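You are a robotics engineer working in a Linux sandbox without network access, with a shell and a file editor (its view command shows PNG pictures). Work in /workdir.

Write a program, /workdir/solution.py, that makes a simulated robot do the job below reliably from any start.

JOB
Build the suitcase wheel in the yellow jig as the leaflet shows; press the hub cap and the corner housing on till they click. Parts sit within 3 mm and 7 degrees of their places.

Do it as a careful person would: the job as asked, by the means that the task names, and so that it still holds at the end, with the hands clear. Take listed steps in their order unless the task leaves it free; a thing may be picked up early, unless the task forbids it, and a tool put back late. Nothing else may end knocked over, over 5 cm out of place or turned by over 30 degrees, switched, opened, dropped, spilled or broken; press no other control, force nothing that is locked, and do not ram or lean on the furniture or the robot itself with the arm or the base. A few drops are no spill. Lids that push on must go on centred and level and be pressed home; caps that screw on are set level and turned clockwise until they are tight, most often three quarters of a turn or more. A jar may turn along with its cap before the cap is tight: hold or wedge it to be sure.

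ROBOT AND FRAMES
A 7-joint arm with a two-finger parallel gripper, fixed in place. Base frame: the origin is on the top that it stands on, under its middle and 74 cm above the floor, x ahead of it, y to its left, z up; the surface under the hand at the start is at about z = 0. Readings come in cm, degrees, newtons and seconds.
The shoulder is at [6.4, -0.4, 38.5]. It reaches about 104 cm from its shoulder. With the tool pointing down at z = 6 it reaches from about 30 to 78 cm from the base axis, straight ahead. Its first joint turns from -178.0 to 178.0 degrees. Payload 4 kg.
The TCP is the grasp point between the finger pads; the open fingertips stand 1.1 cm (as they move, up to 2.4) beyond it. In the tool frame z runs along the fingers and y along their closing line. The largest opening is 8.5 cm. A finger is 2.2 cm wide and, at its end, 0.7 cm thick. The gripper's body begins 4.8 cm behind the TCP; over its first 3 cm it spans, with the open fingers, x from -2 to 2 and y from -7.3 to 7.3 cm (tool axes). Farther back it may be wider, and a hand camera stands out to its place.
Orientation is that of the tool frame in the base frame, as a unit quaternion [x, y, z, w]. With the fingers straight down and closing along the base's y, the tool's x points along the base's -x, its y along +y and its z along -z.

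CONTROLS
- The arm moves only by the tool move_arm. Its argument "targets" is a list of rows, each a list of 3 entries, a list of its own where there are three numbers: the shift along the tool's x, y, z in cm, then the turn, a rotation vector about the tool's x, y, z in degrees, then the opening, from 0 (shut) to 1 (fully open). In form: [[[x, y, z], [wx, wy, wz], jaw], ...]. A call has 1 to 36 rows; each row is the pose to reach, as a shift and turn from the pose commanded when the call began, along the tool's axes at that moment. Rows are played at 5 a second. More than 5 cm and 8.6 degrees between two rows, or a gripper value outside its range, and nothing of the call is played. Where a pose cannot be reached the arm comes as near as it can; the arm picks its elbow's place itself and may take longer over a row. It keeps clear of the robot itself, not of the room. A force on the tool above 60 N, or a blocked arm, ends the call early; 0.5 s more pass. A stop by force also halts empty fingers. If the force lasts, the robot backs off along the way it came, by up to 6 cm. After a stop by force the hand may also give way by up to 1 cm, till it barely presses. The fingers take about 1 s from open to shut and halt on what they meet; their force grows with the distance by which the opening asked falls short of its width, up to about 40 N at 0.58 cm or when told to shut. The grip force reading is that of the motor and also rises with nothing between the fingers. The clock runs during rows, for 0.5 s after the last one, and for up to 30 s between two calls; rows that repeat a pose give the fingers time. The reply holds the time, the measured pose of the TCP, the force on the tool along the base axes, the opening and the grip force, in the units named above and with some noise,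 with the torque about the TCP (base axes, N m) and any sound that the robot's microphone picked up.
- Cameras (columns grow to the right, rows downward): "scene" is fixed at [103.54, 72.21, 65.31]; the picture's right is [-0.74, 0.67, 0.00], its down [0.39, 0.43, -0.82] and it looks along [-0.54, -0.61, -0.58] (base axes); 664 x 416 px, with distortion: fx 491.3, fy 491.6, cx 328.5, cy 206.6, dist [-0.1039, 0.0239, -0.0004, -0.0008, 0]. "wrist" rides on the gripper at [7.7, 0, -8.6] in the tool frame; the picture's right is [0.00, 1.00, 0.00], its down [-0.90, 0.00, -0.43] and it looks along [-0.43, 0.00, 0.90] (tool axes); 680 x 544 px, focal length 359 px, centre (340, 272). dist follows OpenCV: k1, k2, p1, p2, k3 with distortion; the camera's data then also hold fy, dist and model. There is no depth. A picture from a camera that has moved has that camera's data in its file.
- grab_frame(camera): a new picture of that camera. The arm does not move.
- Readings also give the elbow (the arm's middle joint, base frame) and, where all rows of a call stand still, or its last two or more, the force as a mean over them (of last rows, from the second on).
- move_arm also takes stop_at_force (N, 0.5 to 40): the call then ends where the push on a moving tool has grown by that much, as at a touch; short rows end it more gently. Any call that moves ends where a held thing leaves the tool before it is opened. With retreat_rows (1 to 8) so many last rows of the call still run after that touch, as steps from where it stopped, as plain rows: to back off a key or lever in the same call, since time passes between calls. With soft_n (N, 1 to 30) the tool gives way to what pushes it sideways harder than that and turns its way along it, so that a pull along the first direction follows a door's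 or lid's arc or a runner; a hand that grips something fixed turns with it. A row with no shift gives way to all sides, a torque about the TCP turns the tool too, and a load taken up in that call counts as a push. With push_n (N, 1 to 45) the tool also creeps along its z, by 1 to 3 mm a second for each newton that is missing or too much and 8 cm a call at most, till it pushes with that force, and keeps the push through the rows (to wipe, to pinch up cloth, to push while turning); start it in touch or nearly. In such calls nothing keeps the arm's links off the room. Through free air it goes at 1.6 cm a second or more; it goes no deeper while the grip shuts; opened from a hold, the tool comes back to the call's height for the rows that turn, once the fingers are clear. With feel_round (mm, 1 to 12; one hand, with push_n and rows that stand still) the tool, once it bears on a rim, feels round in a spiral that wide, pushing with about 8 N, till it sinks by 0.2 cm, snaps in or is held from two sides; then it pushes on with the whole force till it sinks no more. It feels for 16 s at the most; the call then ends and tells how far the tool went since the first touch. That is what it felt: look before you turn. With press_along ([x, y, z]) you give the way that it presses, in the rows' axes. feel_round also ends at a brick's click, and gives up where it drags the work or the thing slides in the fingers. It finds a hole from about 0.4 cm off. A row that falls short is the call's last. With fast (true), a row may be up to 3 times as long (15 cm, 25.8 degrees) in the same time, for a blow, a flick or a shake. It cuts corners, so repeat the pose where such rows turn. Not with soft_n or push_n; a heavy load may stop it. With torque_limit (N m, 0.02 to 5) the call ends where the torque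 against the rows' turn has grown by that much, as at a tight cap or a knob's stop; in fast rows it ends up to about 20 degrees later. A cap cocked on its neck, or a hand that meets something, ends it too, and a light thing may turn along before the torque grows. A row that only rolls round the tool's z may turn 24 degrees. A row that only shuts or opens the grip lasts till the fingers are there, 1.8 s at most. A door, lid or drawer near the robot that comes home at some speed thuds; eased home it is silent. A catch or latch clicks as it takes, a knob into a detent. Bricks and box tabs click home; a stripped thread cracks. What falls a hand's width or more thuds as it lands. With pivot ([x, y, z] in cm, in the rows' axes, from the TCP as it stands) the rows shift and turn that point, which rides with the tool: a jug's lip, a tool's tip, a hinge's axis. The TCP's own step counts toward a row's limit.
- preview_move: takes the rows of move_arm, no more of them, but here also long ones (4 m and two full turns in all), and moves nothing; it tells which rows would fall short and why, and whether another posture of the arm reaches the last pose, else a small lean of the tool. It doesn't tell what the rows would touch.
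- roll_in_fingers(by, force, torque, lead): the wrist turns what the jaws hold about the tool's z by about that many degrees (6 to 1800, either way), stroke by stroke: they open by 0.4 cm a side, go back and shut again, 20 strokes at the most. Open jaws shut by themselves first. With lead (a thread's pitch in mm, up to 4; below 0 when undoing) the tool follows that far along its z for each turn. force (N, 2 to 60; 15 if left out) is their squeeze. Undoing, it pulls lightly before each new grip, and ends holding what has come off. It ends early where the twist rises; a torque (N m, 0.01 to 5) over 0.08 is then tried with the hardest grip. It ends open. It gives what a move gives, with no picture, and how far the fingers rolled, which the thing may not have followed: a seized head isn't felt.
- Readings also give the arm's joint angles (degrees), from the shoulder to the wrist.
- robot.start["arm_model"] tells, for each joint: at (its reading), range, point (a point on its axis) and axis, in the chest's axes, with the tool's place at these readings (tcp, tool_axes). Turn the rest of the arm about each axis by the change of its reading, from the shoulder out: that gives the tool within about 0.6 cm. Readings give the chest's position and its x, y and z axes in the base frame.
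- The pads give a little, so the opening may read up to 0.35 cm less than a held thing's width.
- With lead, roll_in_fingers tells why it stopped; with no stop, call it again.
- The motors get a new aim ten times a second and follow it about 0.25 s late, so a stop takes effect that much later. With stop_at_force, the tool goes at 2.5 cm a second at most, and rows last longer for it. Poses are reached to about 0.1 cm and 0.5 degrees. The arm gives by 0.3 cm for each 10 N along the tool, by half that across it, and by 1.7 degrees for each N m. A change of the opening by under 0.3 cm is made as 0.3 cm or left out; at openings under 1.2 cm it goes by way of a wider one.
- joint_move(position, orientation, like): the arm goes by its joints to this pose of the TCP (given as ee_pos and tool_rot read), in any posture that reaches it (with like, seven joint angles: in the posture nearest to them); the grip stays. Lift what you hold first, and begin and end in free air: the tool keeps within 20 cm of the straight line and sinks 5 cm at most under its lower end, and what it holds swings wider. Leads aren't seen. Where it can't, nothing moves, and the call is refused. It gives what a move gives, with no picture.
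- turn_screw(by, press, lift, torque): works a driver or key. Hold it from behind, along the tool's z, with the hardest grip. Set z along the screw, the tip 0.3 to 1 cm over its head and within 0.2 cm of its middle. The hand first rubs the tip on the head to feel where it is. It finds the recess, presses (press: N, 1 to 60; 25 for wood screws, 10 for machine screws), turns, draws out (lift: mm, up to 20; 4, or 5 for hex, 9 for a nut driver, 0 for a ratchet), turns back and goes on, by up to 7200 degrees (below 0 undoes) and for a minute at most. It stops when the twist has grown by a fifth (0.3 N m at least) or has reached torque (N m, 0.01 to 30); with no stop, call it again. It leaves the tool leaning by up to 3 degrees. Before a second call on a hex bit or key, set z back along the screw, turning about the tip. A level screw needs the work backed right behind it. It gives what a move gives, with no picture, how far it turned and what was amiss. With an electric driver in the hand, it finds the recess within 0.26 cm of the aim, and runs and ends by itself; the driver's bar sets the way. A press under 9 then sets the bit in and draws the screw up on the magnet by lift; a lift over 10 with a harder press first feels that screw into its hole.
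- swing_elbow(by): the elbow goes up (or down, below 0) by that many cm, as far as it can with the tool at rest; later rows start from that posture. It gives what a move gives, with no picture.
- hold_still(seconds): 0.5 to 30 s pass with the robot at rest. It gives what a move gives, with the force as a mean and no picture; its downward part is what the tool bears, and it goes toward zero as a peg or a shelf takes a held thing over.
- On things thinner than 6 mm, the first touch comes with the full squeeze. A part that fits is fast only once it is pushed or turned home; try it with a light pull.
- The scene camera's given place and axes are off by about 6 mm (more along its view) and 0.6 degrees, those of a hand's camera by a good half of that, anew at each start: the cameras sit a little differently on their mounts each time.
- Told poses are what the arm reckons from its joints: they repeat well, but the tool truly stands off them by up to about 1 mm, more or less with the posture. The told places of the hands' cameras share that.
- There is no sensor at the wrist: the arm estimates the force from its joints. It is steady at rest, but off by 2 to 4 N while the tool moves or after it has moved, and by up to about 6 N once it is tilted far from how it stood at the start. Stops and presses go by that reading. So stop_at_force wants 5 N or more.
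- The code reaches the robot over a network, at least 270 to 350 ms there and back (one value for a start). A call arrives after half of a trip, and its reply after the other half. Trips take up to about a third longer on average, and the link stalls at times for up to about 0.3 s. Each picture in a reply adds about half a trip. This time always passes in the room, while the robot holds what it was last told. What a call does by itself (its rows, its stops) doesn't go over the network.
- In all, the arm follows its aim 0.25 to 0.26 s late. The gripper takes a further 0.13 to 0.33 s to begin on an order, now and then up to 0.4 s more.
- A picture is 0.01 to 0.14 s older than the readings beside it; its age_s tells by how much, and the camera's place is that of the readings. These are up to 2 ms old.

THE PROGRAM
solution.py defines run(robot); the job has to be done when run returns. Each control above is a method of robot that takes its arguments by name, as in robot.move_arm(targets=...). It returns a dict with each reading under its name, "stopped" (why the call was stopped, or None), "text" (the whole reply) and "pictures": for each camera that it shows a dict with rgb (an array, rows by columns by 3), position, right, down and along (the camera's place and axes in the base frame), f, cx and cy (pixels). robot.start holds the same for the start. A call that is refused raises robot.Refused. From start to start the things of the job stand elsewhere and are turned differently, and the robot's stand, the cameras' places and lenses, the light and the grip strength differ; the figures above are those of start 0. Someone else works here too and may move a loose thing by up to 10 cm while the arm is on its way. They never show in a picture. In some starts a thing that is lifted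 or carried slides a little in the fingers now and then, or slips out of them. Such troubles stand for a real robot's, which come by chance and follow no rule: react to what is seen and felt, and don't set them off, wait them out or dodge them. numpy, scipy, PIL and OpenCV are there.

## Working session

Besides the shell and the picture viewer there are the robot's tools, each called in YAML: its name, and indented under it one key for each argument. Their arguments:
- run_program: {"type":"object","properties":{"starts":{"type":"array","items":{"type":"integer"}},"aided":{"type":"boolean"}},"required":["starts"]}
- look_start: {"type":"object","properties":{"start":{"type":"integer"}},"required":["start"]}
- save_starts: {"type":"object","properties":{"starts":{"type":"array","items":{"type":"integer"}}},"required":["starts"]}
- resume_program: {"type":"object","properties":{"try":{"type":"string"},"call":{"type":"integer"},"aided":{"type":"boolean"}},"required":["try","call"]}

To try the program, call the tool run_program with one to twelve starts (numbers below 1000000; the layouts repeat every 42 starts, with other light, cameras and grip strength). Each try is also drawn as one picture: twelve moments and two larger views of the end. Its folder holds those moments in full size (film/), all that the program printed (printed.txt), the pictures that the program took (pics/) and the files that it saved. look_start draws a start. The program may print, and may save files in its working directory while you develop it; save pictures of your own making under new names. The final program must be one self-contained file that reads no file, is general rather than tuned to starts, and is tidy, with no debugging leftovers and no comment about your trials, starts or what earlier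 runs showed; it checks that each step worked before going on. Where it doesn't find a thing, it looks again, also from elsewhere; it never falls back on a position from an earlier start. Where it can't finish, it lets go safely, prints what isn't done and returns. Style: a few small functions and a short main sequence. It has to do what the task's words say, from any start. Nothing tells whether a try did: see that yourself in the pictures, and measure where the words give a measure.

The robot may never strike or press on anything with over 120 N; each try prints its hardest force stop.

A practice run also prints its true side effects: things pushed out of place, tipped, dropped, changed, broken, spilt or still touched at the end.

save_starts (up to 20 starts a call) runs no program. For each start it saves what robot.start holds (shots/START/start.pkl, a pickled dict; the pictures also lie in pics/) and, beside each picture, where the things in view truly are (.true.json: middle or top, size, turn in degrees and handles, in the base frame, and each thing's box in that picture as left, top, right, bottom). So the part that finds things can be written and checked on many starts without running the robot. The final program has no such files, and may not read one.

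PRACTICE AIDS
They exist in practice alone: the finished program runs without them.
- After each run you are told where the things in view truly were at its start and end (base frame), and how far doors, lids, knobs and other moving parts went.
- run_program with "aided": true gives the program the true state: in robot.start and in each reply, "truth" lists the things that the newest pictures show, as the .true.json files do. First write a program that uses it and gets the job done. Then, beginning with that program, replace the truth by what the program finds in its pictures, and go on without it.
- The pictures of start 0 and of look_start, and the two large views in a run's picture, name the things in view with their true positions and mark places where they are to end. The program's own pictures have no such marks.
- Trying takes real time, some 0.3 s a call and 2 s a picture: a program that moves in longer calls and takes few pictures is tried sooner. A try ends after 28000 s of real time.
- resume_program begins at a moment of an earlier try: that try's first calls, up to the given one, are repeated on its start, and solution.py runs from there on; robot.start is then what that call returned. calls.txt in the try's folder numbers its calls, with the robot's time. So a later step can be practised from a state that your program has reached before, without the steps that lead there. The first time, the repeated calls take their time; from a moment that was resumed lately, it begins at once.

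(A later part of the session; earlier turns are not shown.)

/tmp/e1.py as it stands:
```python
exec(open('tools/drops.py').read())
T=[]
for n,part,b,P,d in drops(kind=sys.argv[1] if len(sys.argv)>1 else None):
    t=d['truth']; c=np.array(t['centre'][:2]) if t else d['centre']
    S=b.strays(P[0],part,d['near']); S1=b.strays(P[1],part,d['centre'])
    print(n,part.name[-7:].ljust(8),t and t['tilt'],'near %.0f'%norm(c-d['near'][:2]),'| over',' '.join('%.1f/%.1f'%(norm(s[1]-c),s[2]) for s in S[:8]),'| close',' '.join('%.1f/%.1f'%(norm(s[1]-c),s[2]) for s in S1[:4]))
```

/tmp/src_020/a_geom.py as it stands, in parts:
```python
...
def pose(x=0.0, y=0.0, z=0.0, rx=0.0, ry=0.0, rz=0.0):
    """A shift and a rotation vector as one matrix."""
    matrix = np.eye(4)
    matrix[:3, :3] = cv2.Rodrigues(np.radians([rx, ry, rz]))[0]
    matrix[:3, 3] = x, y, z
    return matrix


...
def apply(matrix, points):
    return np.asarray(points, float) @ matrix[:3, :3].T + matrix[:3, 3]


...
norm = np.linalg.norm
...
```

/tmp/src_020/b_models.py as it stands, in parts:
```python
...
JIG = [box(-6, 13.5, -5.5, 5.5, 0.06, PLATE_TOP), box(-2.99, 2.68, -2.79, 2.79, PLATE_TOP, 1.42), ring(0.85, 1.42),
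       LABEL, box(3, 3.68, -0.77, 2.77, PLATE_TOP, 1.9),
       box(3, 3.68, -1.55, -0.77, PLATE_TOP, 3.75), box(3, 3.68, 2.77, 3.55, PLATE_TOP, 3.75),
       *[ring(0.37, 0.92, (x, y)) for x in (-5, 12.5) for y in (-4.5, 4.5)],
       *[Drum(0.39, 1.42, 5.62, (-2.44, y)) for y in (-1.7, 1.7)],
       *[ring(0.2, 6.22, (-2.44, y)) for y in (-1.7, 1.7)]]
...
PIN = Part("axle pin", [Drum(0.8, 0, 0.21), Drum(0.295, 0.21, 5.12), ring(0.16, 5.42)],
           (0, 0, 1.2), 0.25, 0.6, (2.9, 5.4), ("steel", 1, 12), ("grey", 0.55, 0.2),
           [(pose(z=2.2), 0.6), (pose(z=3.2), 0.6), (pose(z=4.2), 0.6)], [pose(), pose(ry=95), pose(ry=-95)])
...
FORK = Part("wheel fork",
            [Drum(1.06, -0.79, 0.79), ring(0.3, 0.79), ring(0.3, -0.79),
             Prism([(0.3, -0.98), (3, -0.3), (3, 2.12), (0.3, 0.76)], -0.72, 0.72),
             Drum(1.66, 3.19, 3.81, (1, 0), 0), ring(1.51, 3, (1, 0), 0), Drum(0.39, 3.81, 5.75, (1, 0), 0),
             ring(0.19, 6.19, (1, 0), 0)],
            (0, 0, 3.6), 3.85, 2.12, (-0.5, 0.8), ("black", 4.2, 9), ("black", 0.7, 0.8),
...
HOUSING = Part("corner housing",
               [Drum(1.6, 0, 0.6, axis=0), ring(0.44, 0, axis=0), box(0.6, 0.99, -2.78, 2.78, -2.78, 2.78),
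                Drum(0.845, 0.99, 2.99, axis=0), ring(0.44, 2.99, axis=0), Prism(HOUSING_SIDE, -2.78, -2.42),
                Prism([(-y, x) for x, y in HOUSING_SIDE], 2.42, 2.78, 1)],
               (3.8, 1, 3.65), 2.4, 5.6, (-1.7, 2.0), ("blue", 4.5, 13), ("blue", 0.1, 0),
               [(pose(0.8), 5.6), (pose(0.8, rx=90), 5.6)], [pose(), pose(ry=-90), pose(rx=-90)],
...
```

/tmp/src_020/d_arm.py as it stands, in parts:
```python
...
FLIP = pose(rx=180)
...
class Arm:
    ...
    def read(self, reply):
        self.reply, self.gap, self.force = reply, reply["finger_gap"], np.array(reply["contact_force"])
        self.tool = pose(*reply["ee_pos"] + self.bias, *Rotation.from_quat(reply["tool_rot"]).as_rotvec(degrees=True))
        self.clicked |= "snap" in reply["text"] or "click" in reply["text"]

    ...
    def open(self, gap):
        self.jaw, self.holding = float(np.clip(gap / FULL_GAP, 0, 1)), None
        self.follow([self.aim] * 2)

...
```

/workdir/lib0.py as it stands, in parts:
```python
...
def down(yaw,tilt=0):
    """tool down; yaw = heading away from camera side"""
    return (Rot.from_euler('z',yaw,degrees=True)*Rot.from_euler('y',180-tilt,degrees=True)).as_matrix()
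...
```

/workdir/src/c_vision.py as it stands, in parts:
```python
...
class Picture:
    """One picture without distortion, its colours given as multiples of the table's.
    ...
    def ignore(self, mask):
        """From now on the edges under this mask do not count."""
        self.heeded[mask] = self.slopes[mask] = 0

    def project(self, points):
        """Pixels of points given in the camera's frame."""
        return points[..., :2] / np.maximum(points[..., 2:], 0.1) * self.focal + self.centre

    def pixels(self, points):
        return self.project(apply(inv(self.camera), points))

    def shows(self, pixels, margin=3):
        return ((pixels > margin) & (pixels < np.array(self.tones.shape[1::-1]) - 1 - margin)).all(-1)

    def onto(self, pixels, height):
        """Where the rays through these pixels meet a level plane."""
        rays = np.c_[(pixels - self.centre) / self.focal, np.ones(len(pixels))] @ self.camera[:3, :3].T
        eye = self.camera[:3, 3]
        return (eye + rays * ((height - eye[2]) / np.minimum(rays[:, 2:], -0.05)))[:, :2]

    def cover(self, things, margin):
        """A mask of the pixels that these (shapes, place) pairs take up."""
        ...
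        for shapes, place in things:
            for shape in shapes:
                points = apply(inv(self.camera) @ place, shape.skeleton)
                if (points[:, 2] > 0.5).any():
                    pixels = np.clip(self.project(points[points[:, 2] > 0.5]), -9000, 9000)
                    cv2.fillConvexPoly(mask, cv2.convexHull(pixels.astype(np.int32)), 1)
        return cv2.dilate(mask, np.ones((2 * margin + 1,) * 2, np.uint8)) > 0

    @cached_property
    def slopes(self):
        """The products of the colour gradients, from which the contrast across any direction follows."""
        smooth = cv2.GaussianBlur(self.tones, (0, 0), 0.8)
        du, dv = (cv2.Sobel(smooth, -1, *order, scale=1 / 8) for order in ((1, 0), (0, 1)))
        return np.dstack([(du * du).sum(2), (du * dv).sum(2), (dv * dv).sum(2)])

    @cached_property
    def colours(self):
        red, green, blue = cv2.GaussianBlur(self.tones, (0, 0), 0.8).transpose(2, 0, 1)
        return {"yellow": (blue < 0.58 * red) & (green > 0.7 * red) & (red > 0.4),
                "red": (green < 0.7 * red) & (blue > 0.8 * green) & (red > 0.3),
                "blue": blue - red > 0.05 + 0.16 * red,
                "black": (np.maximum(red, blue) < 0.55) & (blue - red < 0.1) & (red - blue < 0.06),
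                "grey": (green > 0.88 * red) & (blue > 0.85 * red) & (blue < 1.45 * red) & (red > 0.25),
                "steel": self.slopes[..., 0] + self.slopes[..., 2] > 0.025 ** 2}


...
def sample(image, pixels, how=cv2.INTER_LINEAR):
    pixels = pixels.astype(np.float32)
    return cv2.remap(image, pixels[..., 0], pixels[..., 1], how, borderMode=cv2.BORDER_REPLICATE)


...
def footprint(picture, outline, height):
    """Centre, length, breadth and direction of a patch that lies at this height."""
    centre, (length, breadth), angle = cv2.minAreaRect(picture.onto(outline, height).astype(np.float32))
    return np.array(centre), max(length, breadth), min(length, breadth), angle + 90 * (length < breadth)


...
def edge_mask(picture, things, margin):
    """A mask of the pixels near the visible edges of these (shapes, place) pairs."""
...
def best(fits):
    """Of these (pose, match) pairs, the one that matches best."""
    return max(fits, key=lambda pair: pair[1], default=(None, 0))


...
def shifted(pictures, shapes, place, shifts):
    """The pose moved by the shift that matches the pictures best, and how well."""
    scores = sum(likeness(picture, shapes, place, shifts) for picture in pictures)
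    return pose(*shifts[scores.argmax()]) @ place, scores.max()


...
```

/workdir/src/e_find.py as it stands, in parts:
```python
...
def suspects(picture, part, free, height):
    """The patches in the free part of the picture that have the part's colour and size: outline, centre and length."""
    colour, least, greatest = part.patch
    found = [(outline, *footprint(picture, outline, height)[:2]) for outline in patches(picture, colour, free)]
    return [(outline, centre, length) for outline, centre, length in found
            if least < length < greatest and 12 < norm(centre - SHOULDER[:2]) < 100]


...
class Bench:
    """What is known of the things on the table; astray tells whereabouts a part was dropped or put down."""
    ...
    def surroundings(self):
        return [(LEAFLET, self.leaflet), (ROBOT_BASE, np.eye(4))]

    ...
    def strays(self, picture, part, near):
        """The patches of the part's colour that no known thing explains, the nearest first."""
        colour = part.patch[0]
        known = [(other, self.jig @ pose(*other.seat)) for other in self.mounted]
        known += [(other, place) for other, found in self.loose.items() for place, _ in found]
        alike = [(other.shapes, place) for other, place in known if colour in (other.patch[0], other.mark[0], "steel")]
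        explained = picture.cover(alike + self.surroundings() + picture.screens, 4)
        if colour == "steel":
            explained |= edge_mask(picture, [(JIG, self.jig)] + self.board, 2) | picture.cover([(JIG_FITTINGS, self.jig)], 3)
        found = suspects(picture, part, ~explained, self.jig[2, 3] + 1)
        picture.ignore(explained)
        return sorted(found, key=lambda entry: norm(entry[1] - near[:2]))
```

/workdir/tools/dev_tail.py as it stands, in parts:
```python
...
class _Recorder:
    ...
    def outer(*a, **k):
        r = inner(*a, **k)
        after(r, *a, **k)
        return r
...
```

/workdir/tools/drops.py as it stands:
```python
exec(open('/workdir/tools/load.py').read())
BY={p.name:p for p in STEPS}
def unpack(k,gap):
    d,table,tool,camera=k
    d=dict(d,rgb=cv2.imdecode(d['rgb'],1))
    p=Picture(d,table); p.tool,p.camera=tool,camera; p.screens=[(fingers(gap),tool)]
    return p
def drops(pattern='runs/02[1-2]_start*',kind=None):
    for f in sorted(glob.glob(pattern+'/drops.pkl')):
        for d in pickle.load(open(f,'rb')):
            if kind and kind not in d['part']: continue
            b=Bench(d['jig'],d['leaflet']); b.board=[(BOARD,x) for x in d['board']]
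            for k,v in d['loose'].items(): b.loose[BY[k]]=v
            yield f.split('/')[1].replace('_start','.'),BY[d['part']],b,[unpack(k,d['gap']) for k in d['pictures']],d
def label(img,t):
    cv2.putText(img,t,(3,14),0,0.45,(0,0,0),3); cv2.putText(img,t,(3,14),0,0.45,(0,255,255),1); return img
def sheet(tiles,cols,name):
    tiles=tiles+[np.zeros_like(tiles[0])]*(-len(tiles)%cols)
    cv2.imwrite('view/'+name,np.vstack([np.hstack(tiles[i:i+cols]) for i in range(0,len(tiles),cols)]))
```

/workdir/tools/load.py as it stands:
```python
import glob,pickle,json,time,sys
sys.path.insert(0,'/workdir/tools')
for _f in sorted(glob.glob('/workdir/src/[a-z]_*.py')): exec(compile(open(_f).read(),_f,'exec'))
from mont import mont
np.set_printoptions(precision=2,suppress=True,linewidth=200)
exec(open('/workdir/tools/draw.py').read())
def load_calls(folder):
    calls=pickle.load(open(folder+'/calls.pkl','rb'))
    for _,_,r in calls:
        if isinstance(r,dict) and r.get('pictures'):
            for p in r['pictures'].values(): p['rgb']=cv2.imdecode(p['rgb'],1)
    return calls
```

View /workdir/view/a.jpg

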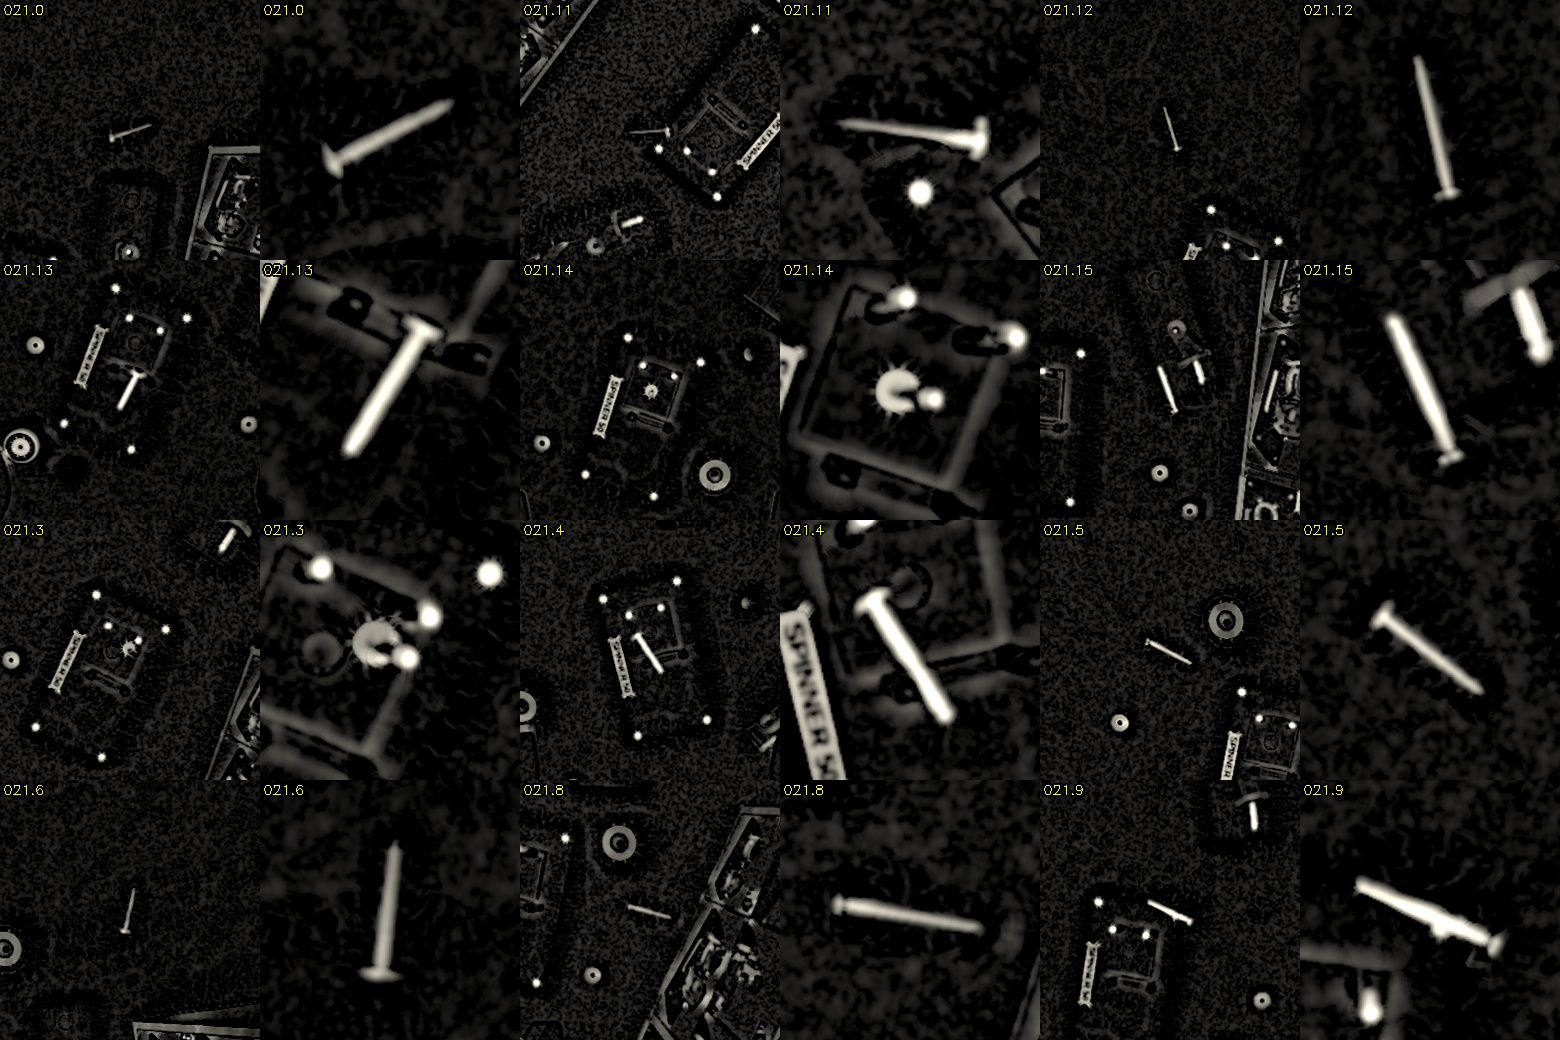

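```bash
cd /workdir; python - <<'E'
p='src/c_vision.py'; s=open(p).read()
s=s.replace('''    def project(self, points):''','''    def gleams(self):
        """The same view with only its narrow bright or bluish streaks, by which bare steel shows."""
        blueness = cv2.GaussianBlur(2 * self.tones[..., 2] - self.tones[..., 0], (0, 0), 1.2)
        streaks = cv2.morphologyEx(blueness, cv2.MORPH_TOPHAT, cv2.getStructuringElement(cv2.MORPH_ELLIPSE, (15, 15)))
        view = Picture(self.data, self.table)
        view.tool, view.camera, view.screens = self.tool, self.camera, self.screens
        view.tones = np.dstack([0.4 * np.tanh((streaks / 0.25) ** 2)] * 3)
        return view

    def project(self, points):''')
open(p,'w').write(s)
p='src/e_find.py'; s=open(p).read()
s=s.replace('''explained |= edge_mask(picture, [(JIG, self.jig)] + self.board, 2) | picture.cover([(JIG_FITTINGS, self.jig)], 3)''','''explained |= picture.cover([(JIG_FITTINGS, self.jig)], 4)''')
open(p,'w').write(s)
E
sed -i 's/^    t=d\[.truth.\]; c=/    P=[p.gleams() if part is PIN else p for p in P]\n&/' /tmp/e1.py /tmp/e2.py
python /tmp/e1.py pin; export OMP_NUM_THREADS=1 OPENBLAS_NUM_THREADS=1; time python /tmp/e2.py pin
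```

```text
021.0 xle pin  96 near 14 | over 0.6/4.7 27.5/1.4 12.5/8.9 19.9/3.9 36.5/2.6 | close 0.3/5.2 11.1/9.6 15.3/1.3 25.5/2.0
021.11 xle pin  105 near 8 | over 10.4/1.4 7.3/1.2 1.5/2.4 | close 0.4/5.4 5.1/1.6 7.3/1.6 17.9/1.1
021.12 xle pin  96 near 9 | over 0.2/5.2 33.4/1.1 34.6/1.4 40.6/2.2 | close 0.1/5.5
021.13 xle pin  106 near 5 | over 0.3/5.8 11.3/1.3 | close 0.2/6.0 4.1/1.0
021.14 xle pin  0 near 0 | over 0.2/2.2 4.0/1.4 22.2/2.0 | close 0.7/2.9 3.4/3.5 9.1/3.0 21.7/3.8
021.15 xle pin  90 near 4 | over 0.3/6.0 12.1/4.6 25.8/2.0 23.9/10.1 | close 0.2/5.9 13.9/2.2 16.7/3.1
021.3 xle pin  0 near 2 | over 0.2/2.2 17.0/4.1 21.7/2.6 24.2/3.2 28.3/1.2 | close 0.6/2.9 3.9/2.1 5.0/1.7 16.7/3.3
021.4 xle pin  90 near 2 | over 0.4/6.4 19.6/4.1 24.1/2.6 25.1/1.0 28.4/2.1 39.8/3.5 | close 0.5/6.2 3.0/1.9
021.5 xle pin  96 near 16 | over 19.1/2.2 23.1/3.1 7.1/2.5 7.2/4.4 0.2/5.9 35.4/1.2 35.3/3.0 35.5/2.8 | close 0.2/5.2 7.4/4.1 22.5/1.1 23.7/1.6
021.6 xle pin  96 near 12 | over 0.5/4.9 15.0/4.3 40.4/5.1 | close 0.5/5.1
021.8 xle pin  96 near 6 | over 0.2/5.4 13.1/1.2 5.6/7.1 10.4/8.2 17.0/4.1 17.9/1.2 22.3/2.7 | close 0.1/5.6 8.4/4.7 8.4/1.1 15.5/5.4
021.9 xle pin  90 near 4 | over 1.4/3.2 2.2/1.8 22.1/2.1 30.3/3.3 31.9/7.1 | close 1.2/3.5 2.1/1.9 29.5/2.1
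021.0  xle pin  m 0.18 lean  100 / 96 d [-0.4  0.1 -0.5] low -0.88 4s
021.11 xle pin  m 0.12 lean   82 / 105 d [-0.1 -0.3  0.5] low 0.64 4s
021.12 xle pin  m 0.15 lean  102 / 96 d [-0.2 -0.2  0.5] low -0.07 4s
021.13 xle pin  m 0.46 lean  106 / 106 d [-0.1  0.   0.4] low 0.97 4s
021.14 xle pin  m 0.43 lean    0 / 0 d [-0.1 -0.1  0.3] low 1.40 5s
021.15 xle pin  m 0.30 lean   89 / 90 d [ 0.  -0.  -0.1] low 0.35 4s
021.3  xle pin  m 0.36 lean    0 / 0 d [0.  0.1 0.5] low 1.78 5s
021.4  xle pin  m 0.43 lean   88 / 90 d [ 0. -0. -0.] low 1.41 4s
021.5  xle pin  m 0.20 lean  103 / 96 d [ 0.1  0.1 -0.1] low -0.62 4s
021.6  xle pin  m 0.15 lean   98 / 96 d [-0.1 -0.1 -0.5] low -0.91 4s
021.8  xle pin  m 0.14 lean   82 / 96 d [-0.1 -0.1 -0.2] low -0.42 4s
021.9  xle pin  m 0.23 lean   80 / 90 d [ 0.1  0.2 -0.1] low 0.08 5s
real	0m28.499s
user	0m52.224s
sys	0m0.504s
```

View /workdir/view/a.jpg

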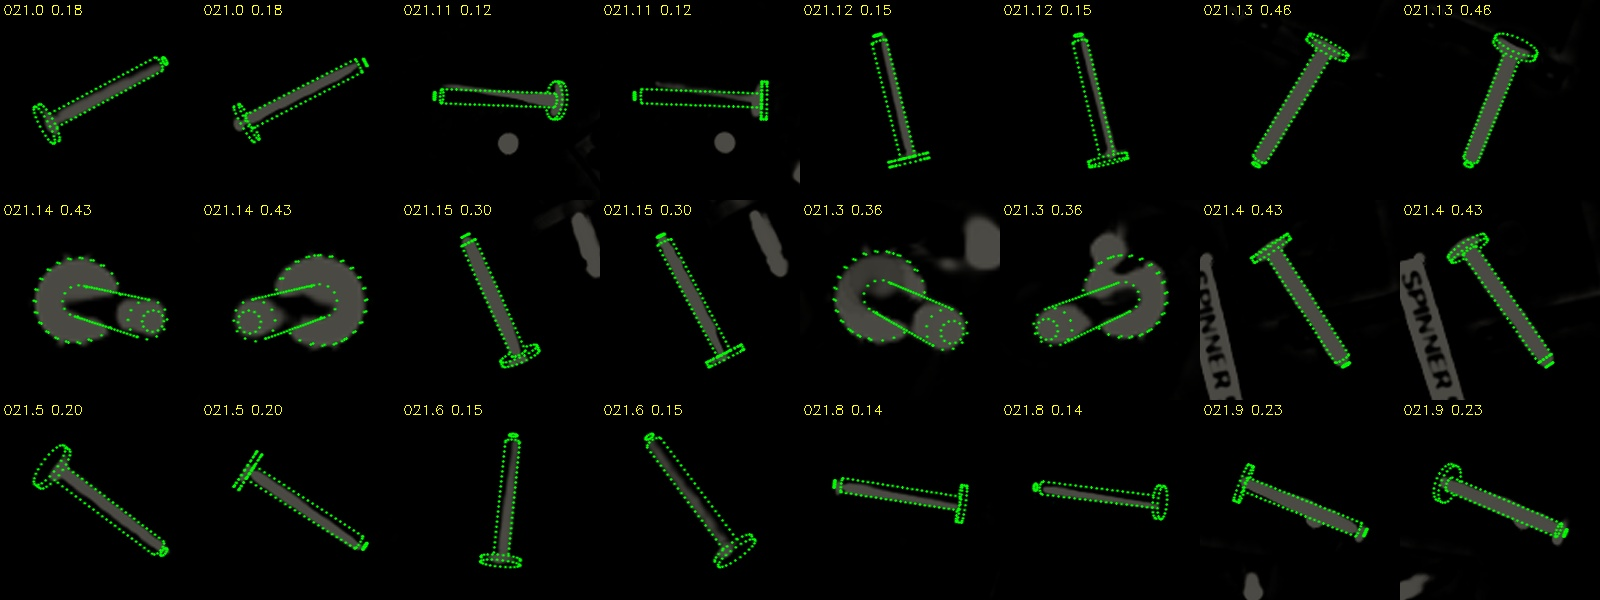

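```bash
cd /workdir; python - <<'E'
p='src/c_vision.py'; s=open(p).read()
a=s.index('    def gleams('); b=s.index('    def project(')
s=s[:a]+s[b:]
s=s.replace('''    @cached_property
    def colours(self):''','''    @cached_property
    def gleam(self):
        """How much each pixel belongs to a narrow bright or bluish streak, as on a steel rod that lies down."""
        blueness = cv2.GaussianBlur(2 * self.tones[..., 2] - self.tones[..., 0], (0, 0), 1.2)
        streaks = cv2.morphologyEx(blueness, cv2.MORPH_TOPHAT, cv2.getStructuringElement(cv2.MORPH_ELLIPSE, (15, 15)))
        return cv2.GaussianBlur(np.tanh(streaks / 0.25), (0, 0), 1.2)

    @cached_property
    def colours(self):''')
s=s.replace('''                "steel": self.slopes[..., 0] + self.slopes[..., 2] > 0.025 ** 2}''','''                "steel": self.slopes[..., 0] + self.slopes[..., 2] > 0.025 ** 2,
                "gleam": self.gleam > 0.3}''')
open(p,'w').write(s)
E
cat > /tmp/p1.py <<'E'
from scipy.optimize import minimize
def lying_pin(pictures, suspect, level):
    outline, centre, _ = suspect
    angle = footprint(pictures[0], outline, level + 1)[3]
    along = np.r_[np.linspace(-2.5, 2.5, 21)]
    points = np.array([(0, y, z) for y in (0, -0.6, 0.6) for z in along] + [(0, 0, z) for z in (-3.3, -3, 3, 3.3)])
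    weights = np.r_[[1] * 21, [-0.3] * 42, [-1] * 4] / 21
    def rod(x):
        return pose(*x[:3], rz=20 * x[3]) @ pose(ry=90 + 20 * x[4])
    def shine(x):
        return np.mean([sample(p.gleam, p.pixels(apply(rod(x), points))[None])[0] @ weights for p in pictures])
    starts = [(*pictures[0].onto(pictures[0].pixels(np.r_[centre, level + 1][None]), level + h)[0], level + h, angle / 20, 0) for h in (0.6, 1.3, 2.2, 3.2)]
    fit = min((minimize(lambda x: -shine(x), s, method="Nelder-Mead", options=dict(initial_simplex=s + 0.4 * np.eye(6, 5), xatol=0.01)) for s in starts), key=lambda r: r.fun)
    ends = [rod(fit.x) @ flip @ pose(z=-2.7) for flip in (np.eye(4), FLIP)]
    E=[shifted(pictures, PIN.shapes[:1], end, np.outer(np.arange(-0.5, 0.5, 0.05), end[:3, 2])) for end in ends]
    print(np.round([e[1] for e in E],2),end=' ')
    place, _ = best(E)
    return place, -fit.fun
_rec=recognise
def recognise(pictures,part,suspect,level): return lying_pin(pictures,suspect,level)
PIN.patch=("gleam",1,12)
_strays=Bench.strays
def strays(self,picture,part,near):
    known = [(other.shapes, place) for other, found in self.loose.items() for place, _ in found]
    explained = picture.cover(known + self.surroundings() + picture.screens+[(JIG_FITTINGS, self.jig)], 4)
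    found = suspects(picture, part, ~explained, self.jig[2, 3] + 1)
    picture.ignore(explained|edge_mask(picture, [(JIG, self.jig)] + self.board, 2))
    return sorted(found, key=lambda entry: norm(entry[1] - near[:2]))
Bench.strays=strays
E
sed -i '/gleams/d' /tmp/e1.py /tmp/e2.py; sed -i 's/^T=\[\]/if len(sys.argv)>2: exec(open(sys.argv[2]).read())/' /tmp/e1.py
python /tmp/e1.py pin /tmp/p1.py; export OMP_NUM_THREADS=1 OPENBLAS_NUM_THREADS=1; time python /tmp/e2.py pin /tmp/p1.py
```

```text
021.0 xle pin  96 near 14 | over 1.3/2.8 27.6/1.0 19.7/3.9 36.6/2.5 35.7/11.9 22.9/1.2 | close 0.3/5.0 13.3/7.4 15.3/1.0 25.5/1.7
021.11 xle pin  105 near 8 | over 7.3/1.2 2.0/1.1 | close 0.4/5.3
021.12 xle pin  96 near 9 | over 0.4/4.2 40.6/2.2 | close 0.1/5.3
021.13 xle pin  106 near 5 | over 0.3/5.6 11.3/1.1 | close 0.2/5.6
021.14 xle pin  0 near 0 | over 0.2/1.9 22.3/1.6 39.6/6.6 | close 0.6/2.6 9.5/2.9 21.7/2.3
021.15 xle pin  90 near 4 | over 0.3/5.7 12.2/4.2 25.8/1.8 24.4/10.6 | close 0.2/5.7 13.7/2.2 16.7/3.1
021.3 xle pin  0 near 2 | over 0.2/1.8 16.2/3.0 18.4/2.4 21.7/2.3 24.3/2.8 | close 0.6/2.7 4.0/1.3 4.6/1.2 16.7/3.1
021.4 xle pin  90 near 2 | over 0.4/6.1 19.0/2.9 21.1/2.2 24.1/2.2 28.5/1.8 | close 0.5/6.0 3.0/1.8
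021.5 xle pin  96 near 16 | over 23.1/2.6 7.1/4.0 0.2/5.5 35.4/1.6 | close 0.2/5.0 7.4/3.9 23.7/1.2
021.6 xle pin  96 near 12 | over 0.5/4.5 15.3/4.3 38.6/1.1 40.6/1.1 | close 0.5/4.9
021.8 xle pin  96 near 6 | over 0.2/4.9 13.0/1.0 10.5/8.0 16.5/2.9 22.3/2.4 | close 0.1/5.3 8.4/4.5 8.6/1.4 15.5/5.3
021.9 xle pin  90 near 4 | over 4.6/2.0 1.5/2.6 2.2/1.5 22.2/1.8 30.2/2.8 31.5/5.4 | close 1.3/3.2 2.1/1.8 29.7/2.2
[0.34 0.79] [0.36 0.25] [0.64 0.17] [0.19 0.61] [0.32 0.77] [0.2  0.95] [0.67 0.46] [0.73 0.28] [0.16 0.02] [0.29 0.22] [0.72 0.53] [0.76 0.12] 021.0  xle pin  m 0.85 lean  101 / 96 d [-0.4  0.1  0.2] low -0.22 0s
021.11 xle pin  m 0.64 lean  115 / 105 d [ 0.1 -0.2  0.4] low -0.18 0s
021.12 xle pin  m 0.83 lean   99 / 96 d [-0.  -0.2  0.4] low -0.08 0s
021.13 xle pin  m 0.96 lean  112 / 106 d [0.  0.  0.6] low 0.92 0s
021.14 xle pin  m 0.42 lean  145 / 0 d [-0.5  0.2 -2.6] low -1.26 0s
021.15 xle pin  m 0.97 lean   91 / 90 d [-0.   0.   0.1] low 0.56 0s
021.3  xle pin  m 0.53 lean   17 / 0 d [-0.3  0.1 -0.1] low 1.17 0s
021.4  xle pin  m 0.95 lean   93 / 90 d [0.1 0.  0.4] low 1.82 0s
021.5  xle pin  m 0.92 lean  101 / 96 d [ 0.1 -0.   0.4] low 0.01 0s
021.6  xle pin  m 0.72 lean  101 / 96 d [-0.3 -0.2  0.3] low -0.28 0s
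021.8  xle pin  m 0.85 lean   97 / 96 d [-0.1 -0.2  0.4] low 0.16 0s
021.9  xle pin  m 0.97 lean   94 / 90 d [-0.5  0.1  0.4] low 0.79 0s
real	0m3.289s
user	0m4.478s
sys	0m0.529s
```

View /workdir/view/a.jpg

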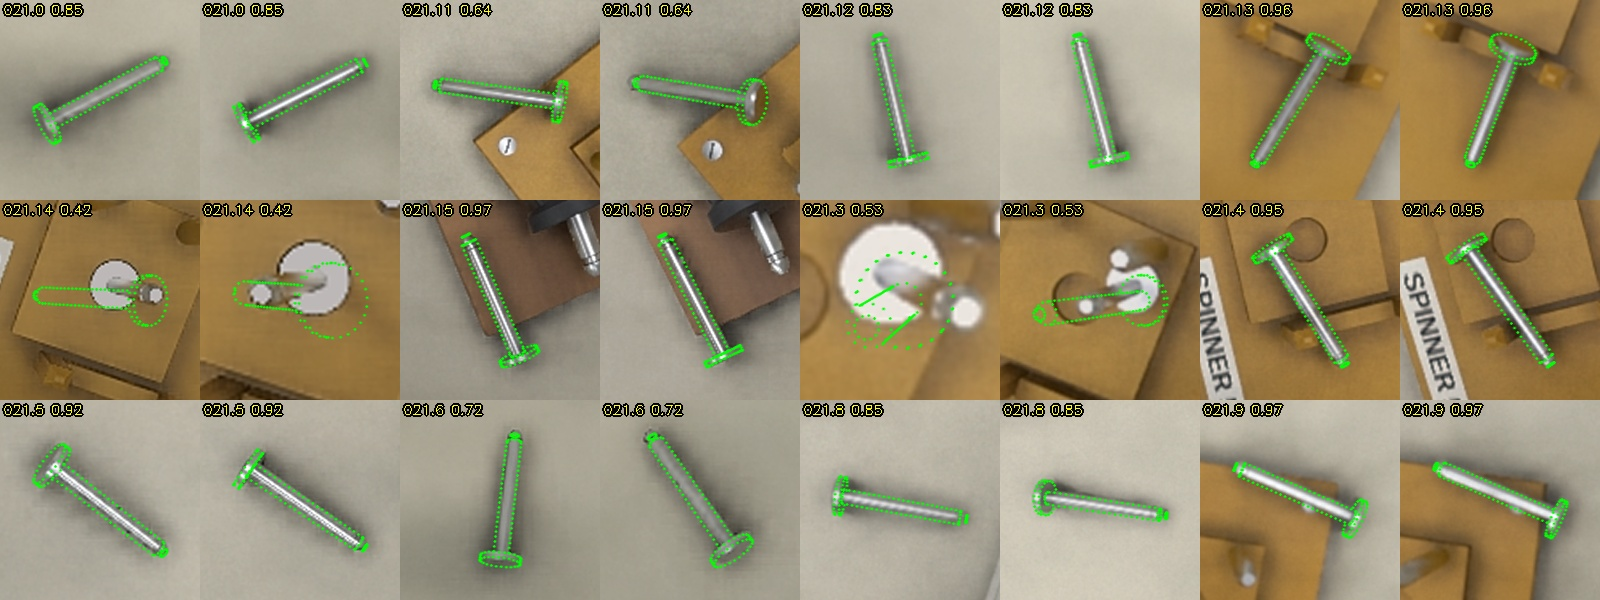

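```bash
cd /workdir; python - <<'E'
exec(open('tools/drops.py').read())
R=pickle.load(open('/tmp/rec_all.pkl','rb'))
for (n,part,b,P,d),place in zip(drops(),R):
    if part in(FORK,HOUSING) and place is not None: print(n,part.name,place[2,:3].round(2),d['truth']['tilt'])
from scipy.spatial import ConvexHull
for part,com in ((FORK,(2.3,0.7,0)),(HOUSING,(1.6,0.6,-0.6))):
    H=ConvexHull(part.points); seen=[]
    for eq in np.unique(H.equations.round(3),axis=0):
        n=eq[:3]; h=-(n@com+eq[3]); on=part.points[abs(part.points@n+eq[3])<0.02]
        u=np.cross(n,[.3,.5,.8]);u/=norm(u);v=np.cross(n,u)
        hull=cv2.convexHull(np.c_[(on-com)@u,(on-com)@v].astype(np.float32))
        m=cv2.pointPolygonTest(hull,(0,0),True)
        if m>-0.05: print(part.name,'up',-n,'h %.2f margin %.2f'%(h,m))
E
```

```text
021.11 wheel fork [ 0.29 -0.96 -0.  ] 73
021.12 wheel fork [0.19 0.12 0.97] 79
021.13 corner housing [1.   0.01 0.05] 3
021.14 wheel fork [-0.87  0.47  0.16] 72
021.3 wheel fork [-0.12  0.99  0.09] 96
021.4 wheel fork [0.19 0.06 0.98] 79
021.5 wheel fork [-0.46  0.87 -0.2 ] 87
021.6 corner housing [ 1.    0.05 -0.  ] 4
021.6 wheel fork [ 0.28  0.15 -0.95] 79
021.8 wheel fork [ 0.19  0.1  -0.98] 78
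021.9 corner housing [ 1.    0.04 -0.  ] 0
021.9 wheel fork [-0.11  0.99  0.  ] 96
wheel fork up [0.98 0.2  0.  ] h 3.43 margin -0.03
wheel fork up [ 0.42 -0.91 -0.  ] h 1.40 margin 0.32
wheel fork up [ 0.32 -0.78  0.54] h 1.51 margin 0.04
wheel fork up [ 0.32 -0.78 -0.54] h 1.51 margin 0.04
wheel fork up [ 0.3  -0.69  0.65] h 1.52 margin 0.02
wheel fork up [ 0.3  -0.69 -0.65] h 1.52 margin 0.02
wheel fork up [ 0.28 -0.61  0.74] h 1.52 margin 0.06
wheel fork up [ 0.28 -0.61 -0.74] h 1.52 margin 0.06
wheel fork up [ 0.26 -0.46  0.85] h 1.50 margin 0.08
wheel fork up [ 0.26 -0.46 -0.85] h 1.50 margin 0.08
wheel fork up [ 0.23 -0.23  0.94] h 1.47 margin -0.02
wheel fork up [ 0.23 -0.23 -0.94] h 1.47 margin -0.02
wheel fork up [ 0.23 -0.15  0.96] h 1.46 margin 0.09
wheel fork up [ 0.23 -0.15 -0.96] h 1.46 margin 0.09
wheel fork up [ 0.21 -0.06  0.97] h 1.45 margin 0.07
wheel fork up [ 0.21 -0.06 -0.97] h 1.45 margin 0.07
wheel fork up [ 0.21 -0.04  0.98] h 1.45 margin 0.04
wheel fork up [ 0.21 -0.04 -0.98] h 1.45 margin 0.04
wheel fork up [0.19 0.04 0.98] h 1.45 margin 0.18
wheel fork up [ 0.19  0.04 -0.98] h 1.45 margin 0.18
wheel fork up [0.18 0.06 0.98] h 1.45 margin 0.11
wheel fork up [ 0.18  0.06 -0.98] h 1.45 margin 0.11
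wheel fork up [0.17 0.11 0.98] h 1.45 margin 0.08
wheel fork up [ 0.17  0.11 -0.98] h 1.45 margin 0.08
wheel fork up [0.13 0.2  0.97] h 1.46 margin -0.03
wheel fork up [ 0.13  0.2  -0.97] h 1.46 margin -0.03
wheel fork up [0.11 0.24 0.96] h 1.47 margin 0.03
wheel fork up [ 0.11  0.24 -0.96] h 1.47 margin 0.03
wheel fork up [-0.    0.46  0.89] h 1.52 margin 0.00
wheel fork up [-0.    0.46 -0.89] h 1.52 margin 0.00
wheel fork up [-0.01  0.48  0.88] h 1.52 margin 0.03
wheel fork up [-0.01  0.48 -0.88] h 1.52 margin 0.03
wheel fork up [-0.1   0.99 -0.  ] h 1.51 margin 0.27
wheel fork up [-0.13  0.82  0.56] h 1.58 margin 0.14
wheel fork up [-0.13  0.82 -0.56] h 1.58 margin 0.14
wheel fork up [-0.14  0.9   0.42] h 1.59 margin -0.02
wheel fork up [-0.14  0.9  -0.42] h 1.59 margin -0.02
wheel fork up [-0.14  0.94  0.31] h 1.57 margin -0.05
wheel fork up [-0.14  0.94 -0.31] h 1.57 margin -0.05
corner housing up [ 1.  0. -0.] h 1.60 margin 0.75
corner housing up [0. 1. 0.] h 3.38 margin 0.42
corner housing up [-0. -0.  1.] h 2.18 margin 1.00
corner housing up [ 0.  0. -1.] h 3.38 margin 0.42
corner housing up [-0. -1. -0.] h 2.18 margin 1.00
corner housing up [-0.78  0.44 -0.44] h 2.53 margin 1.65
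```

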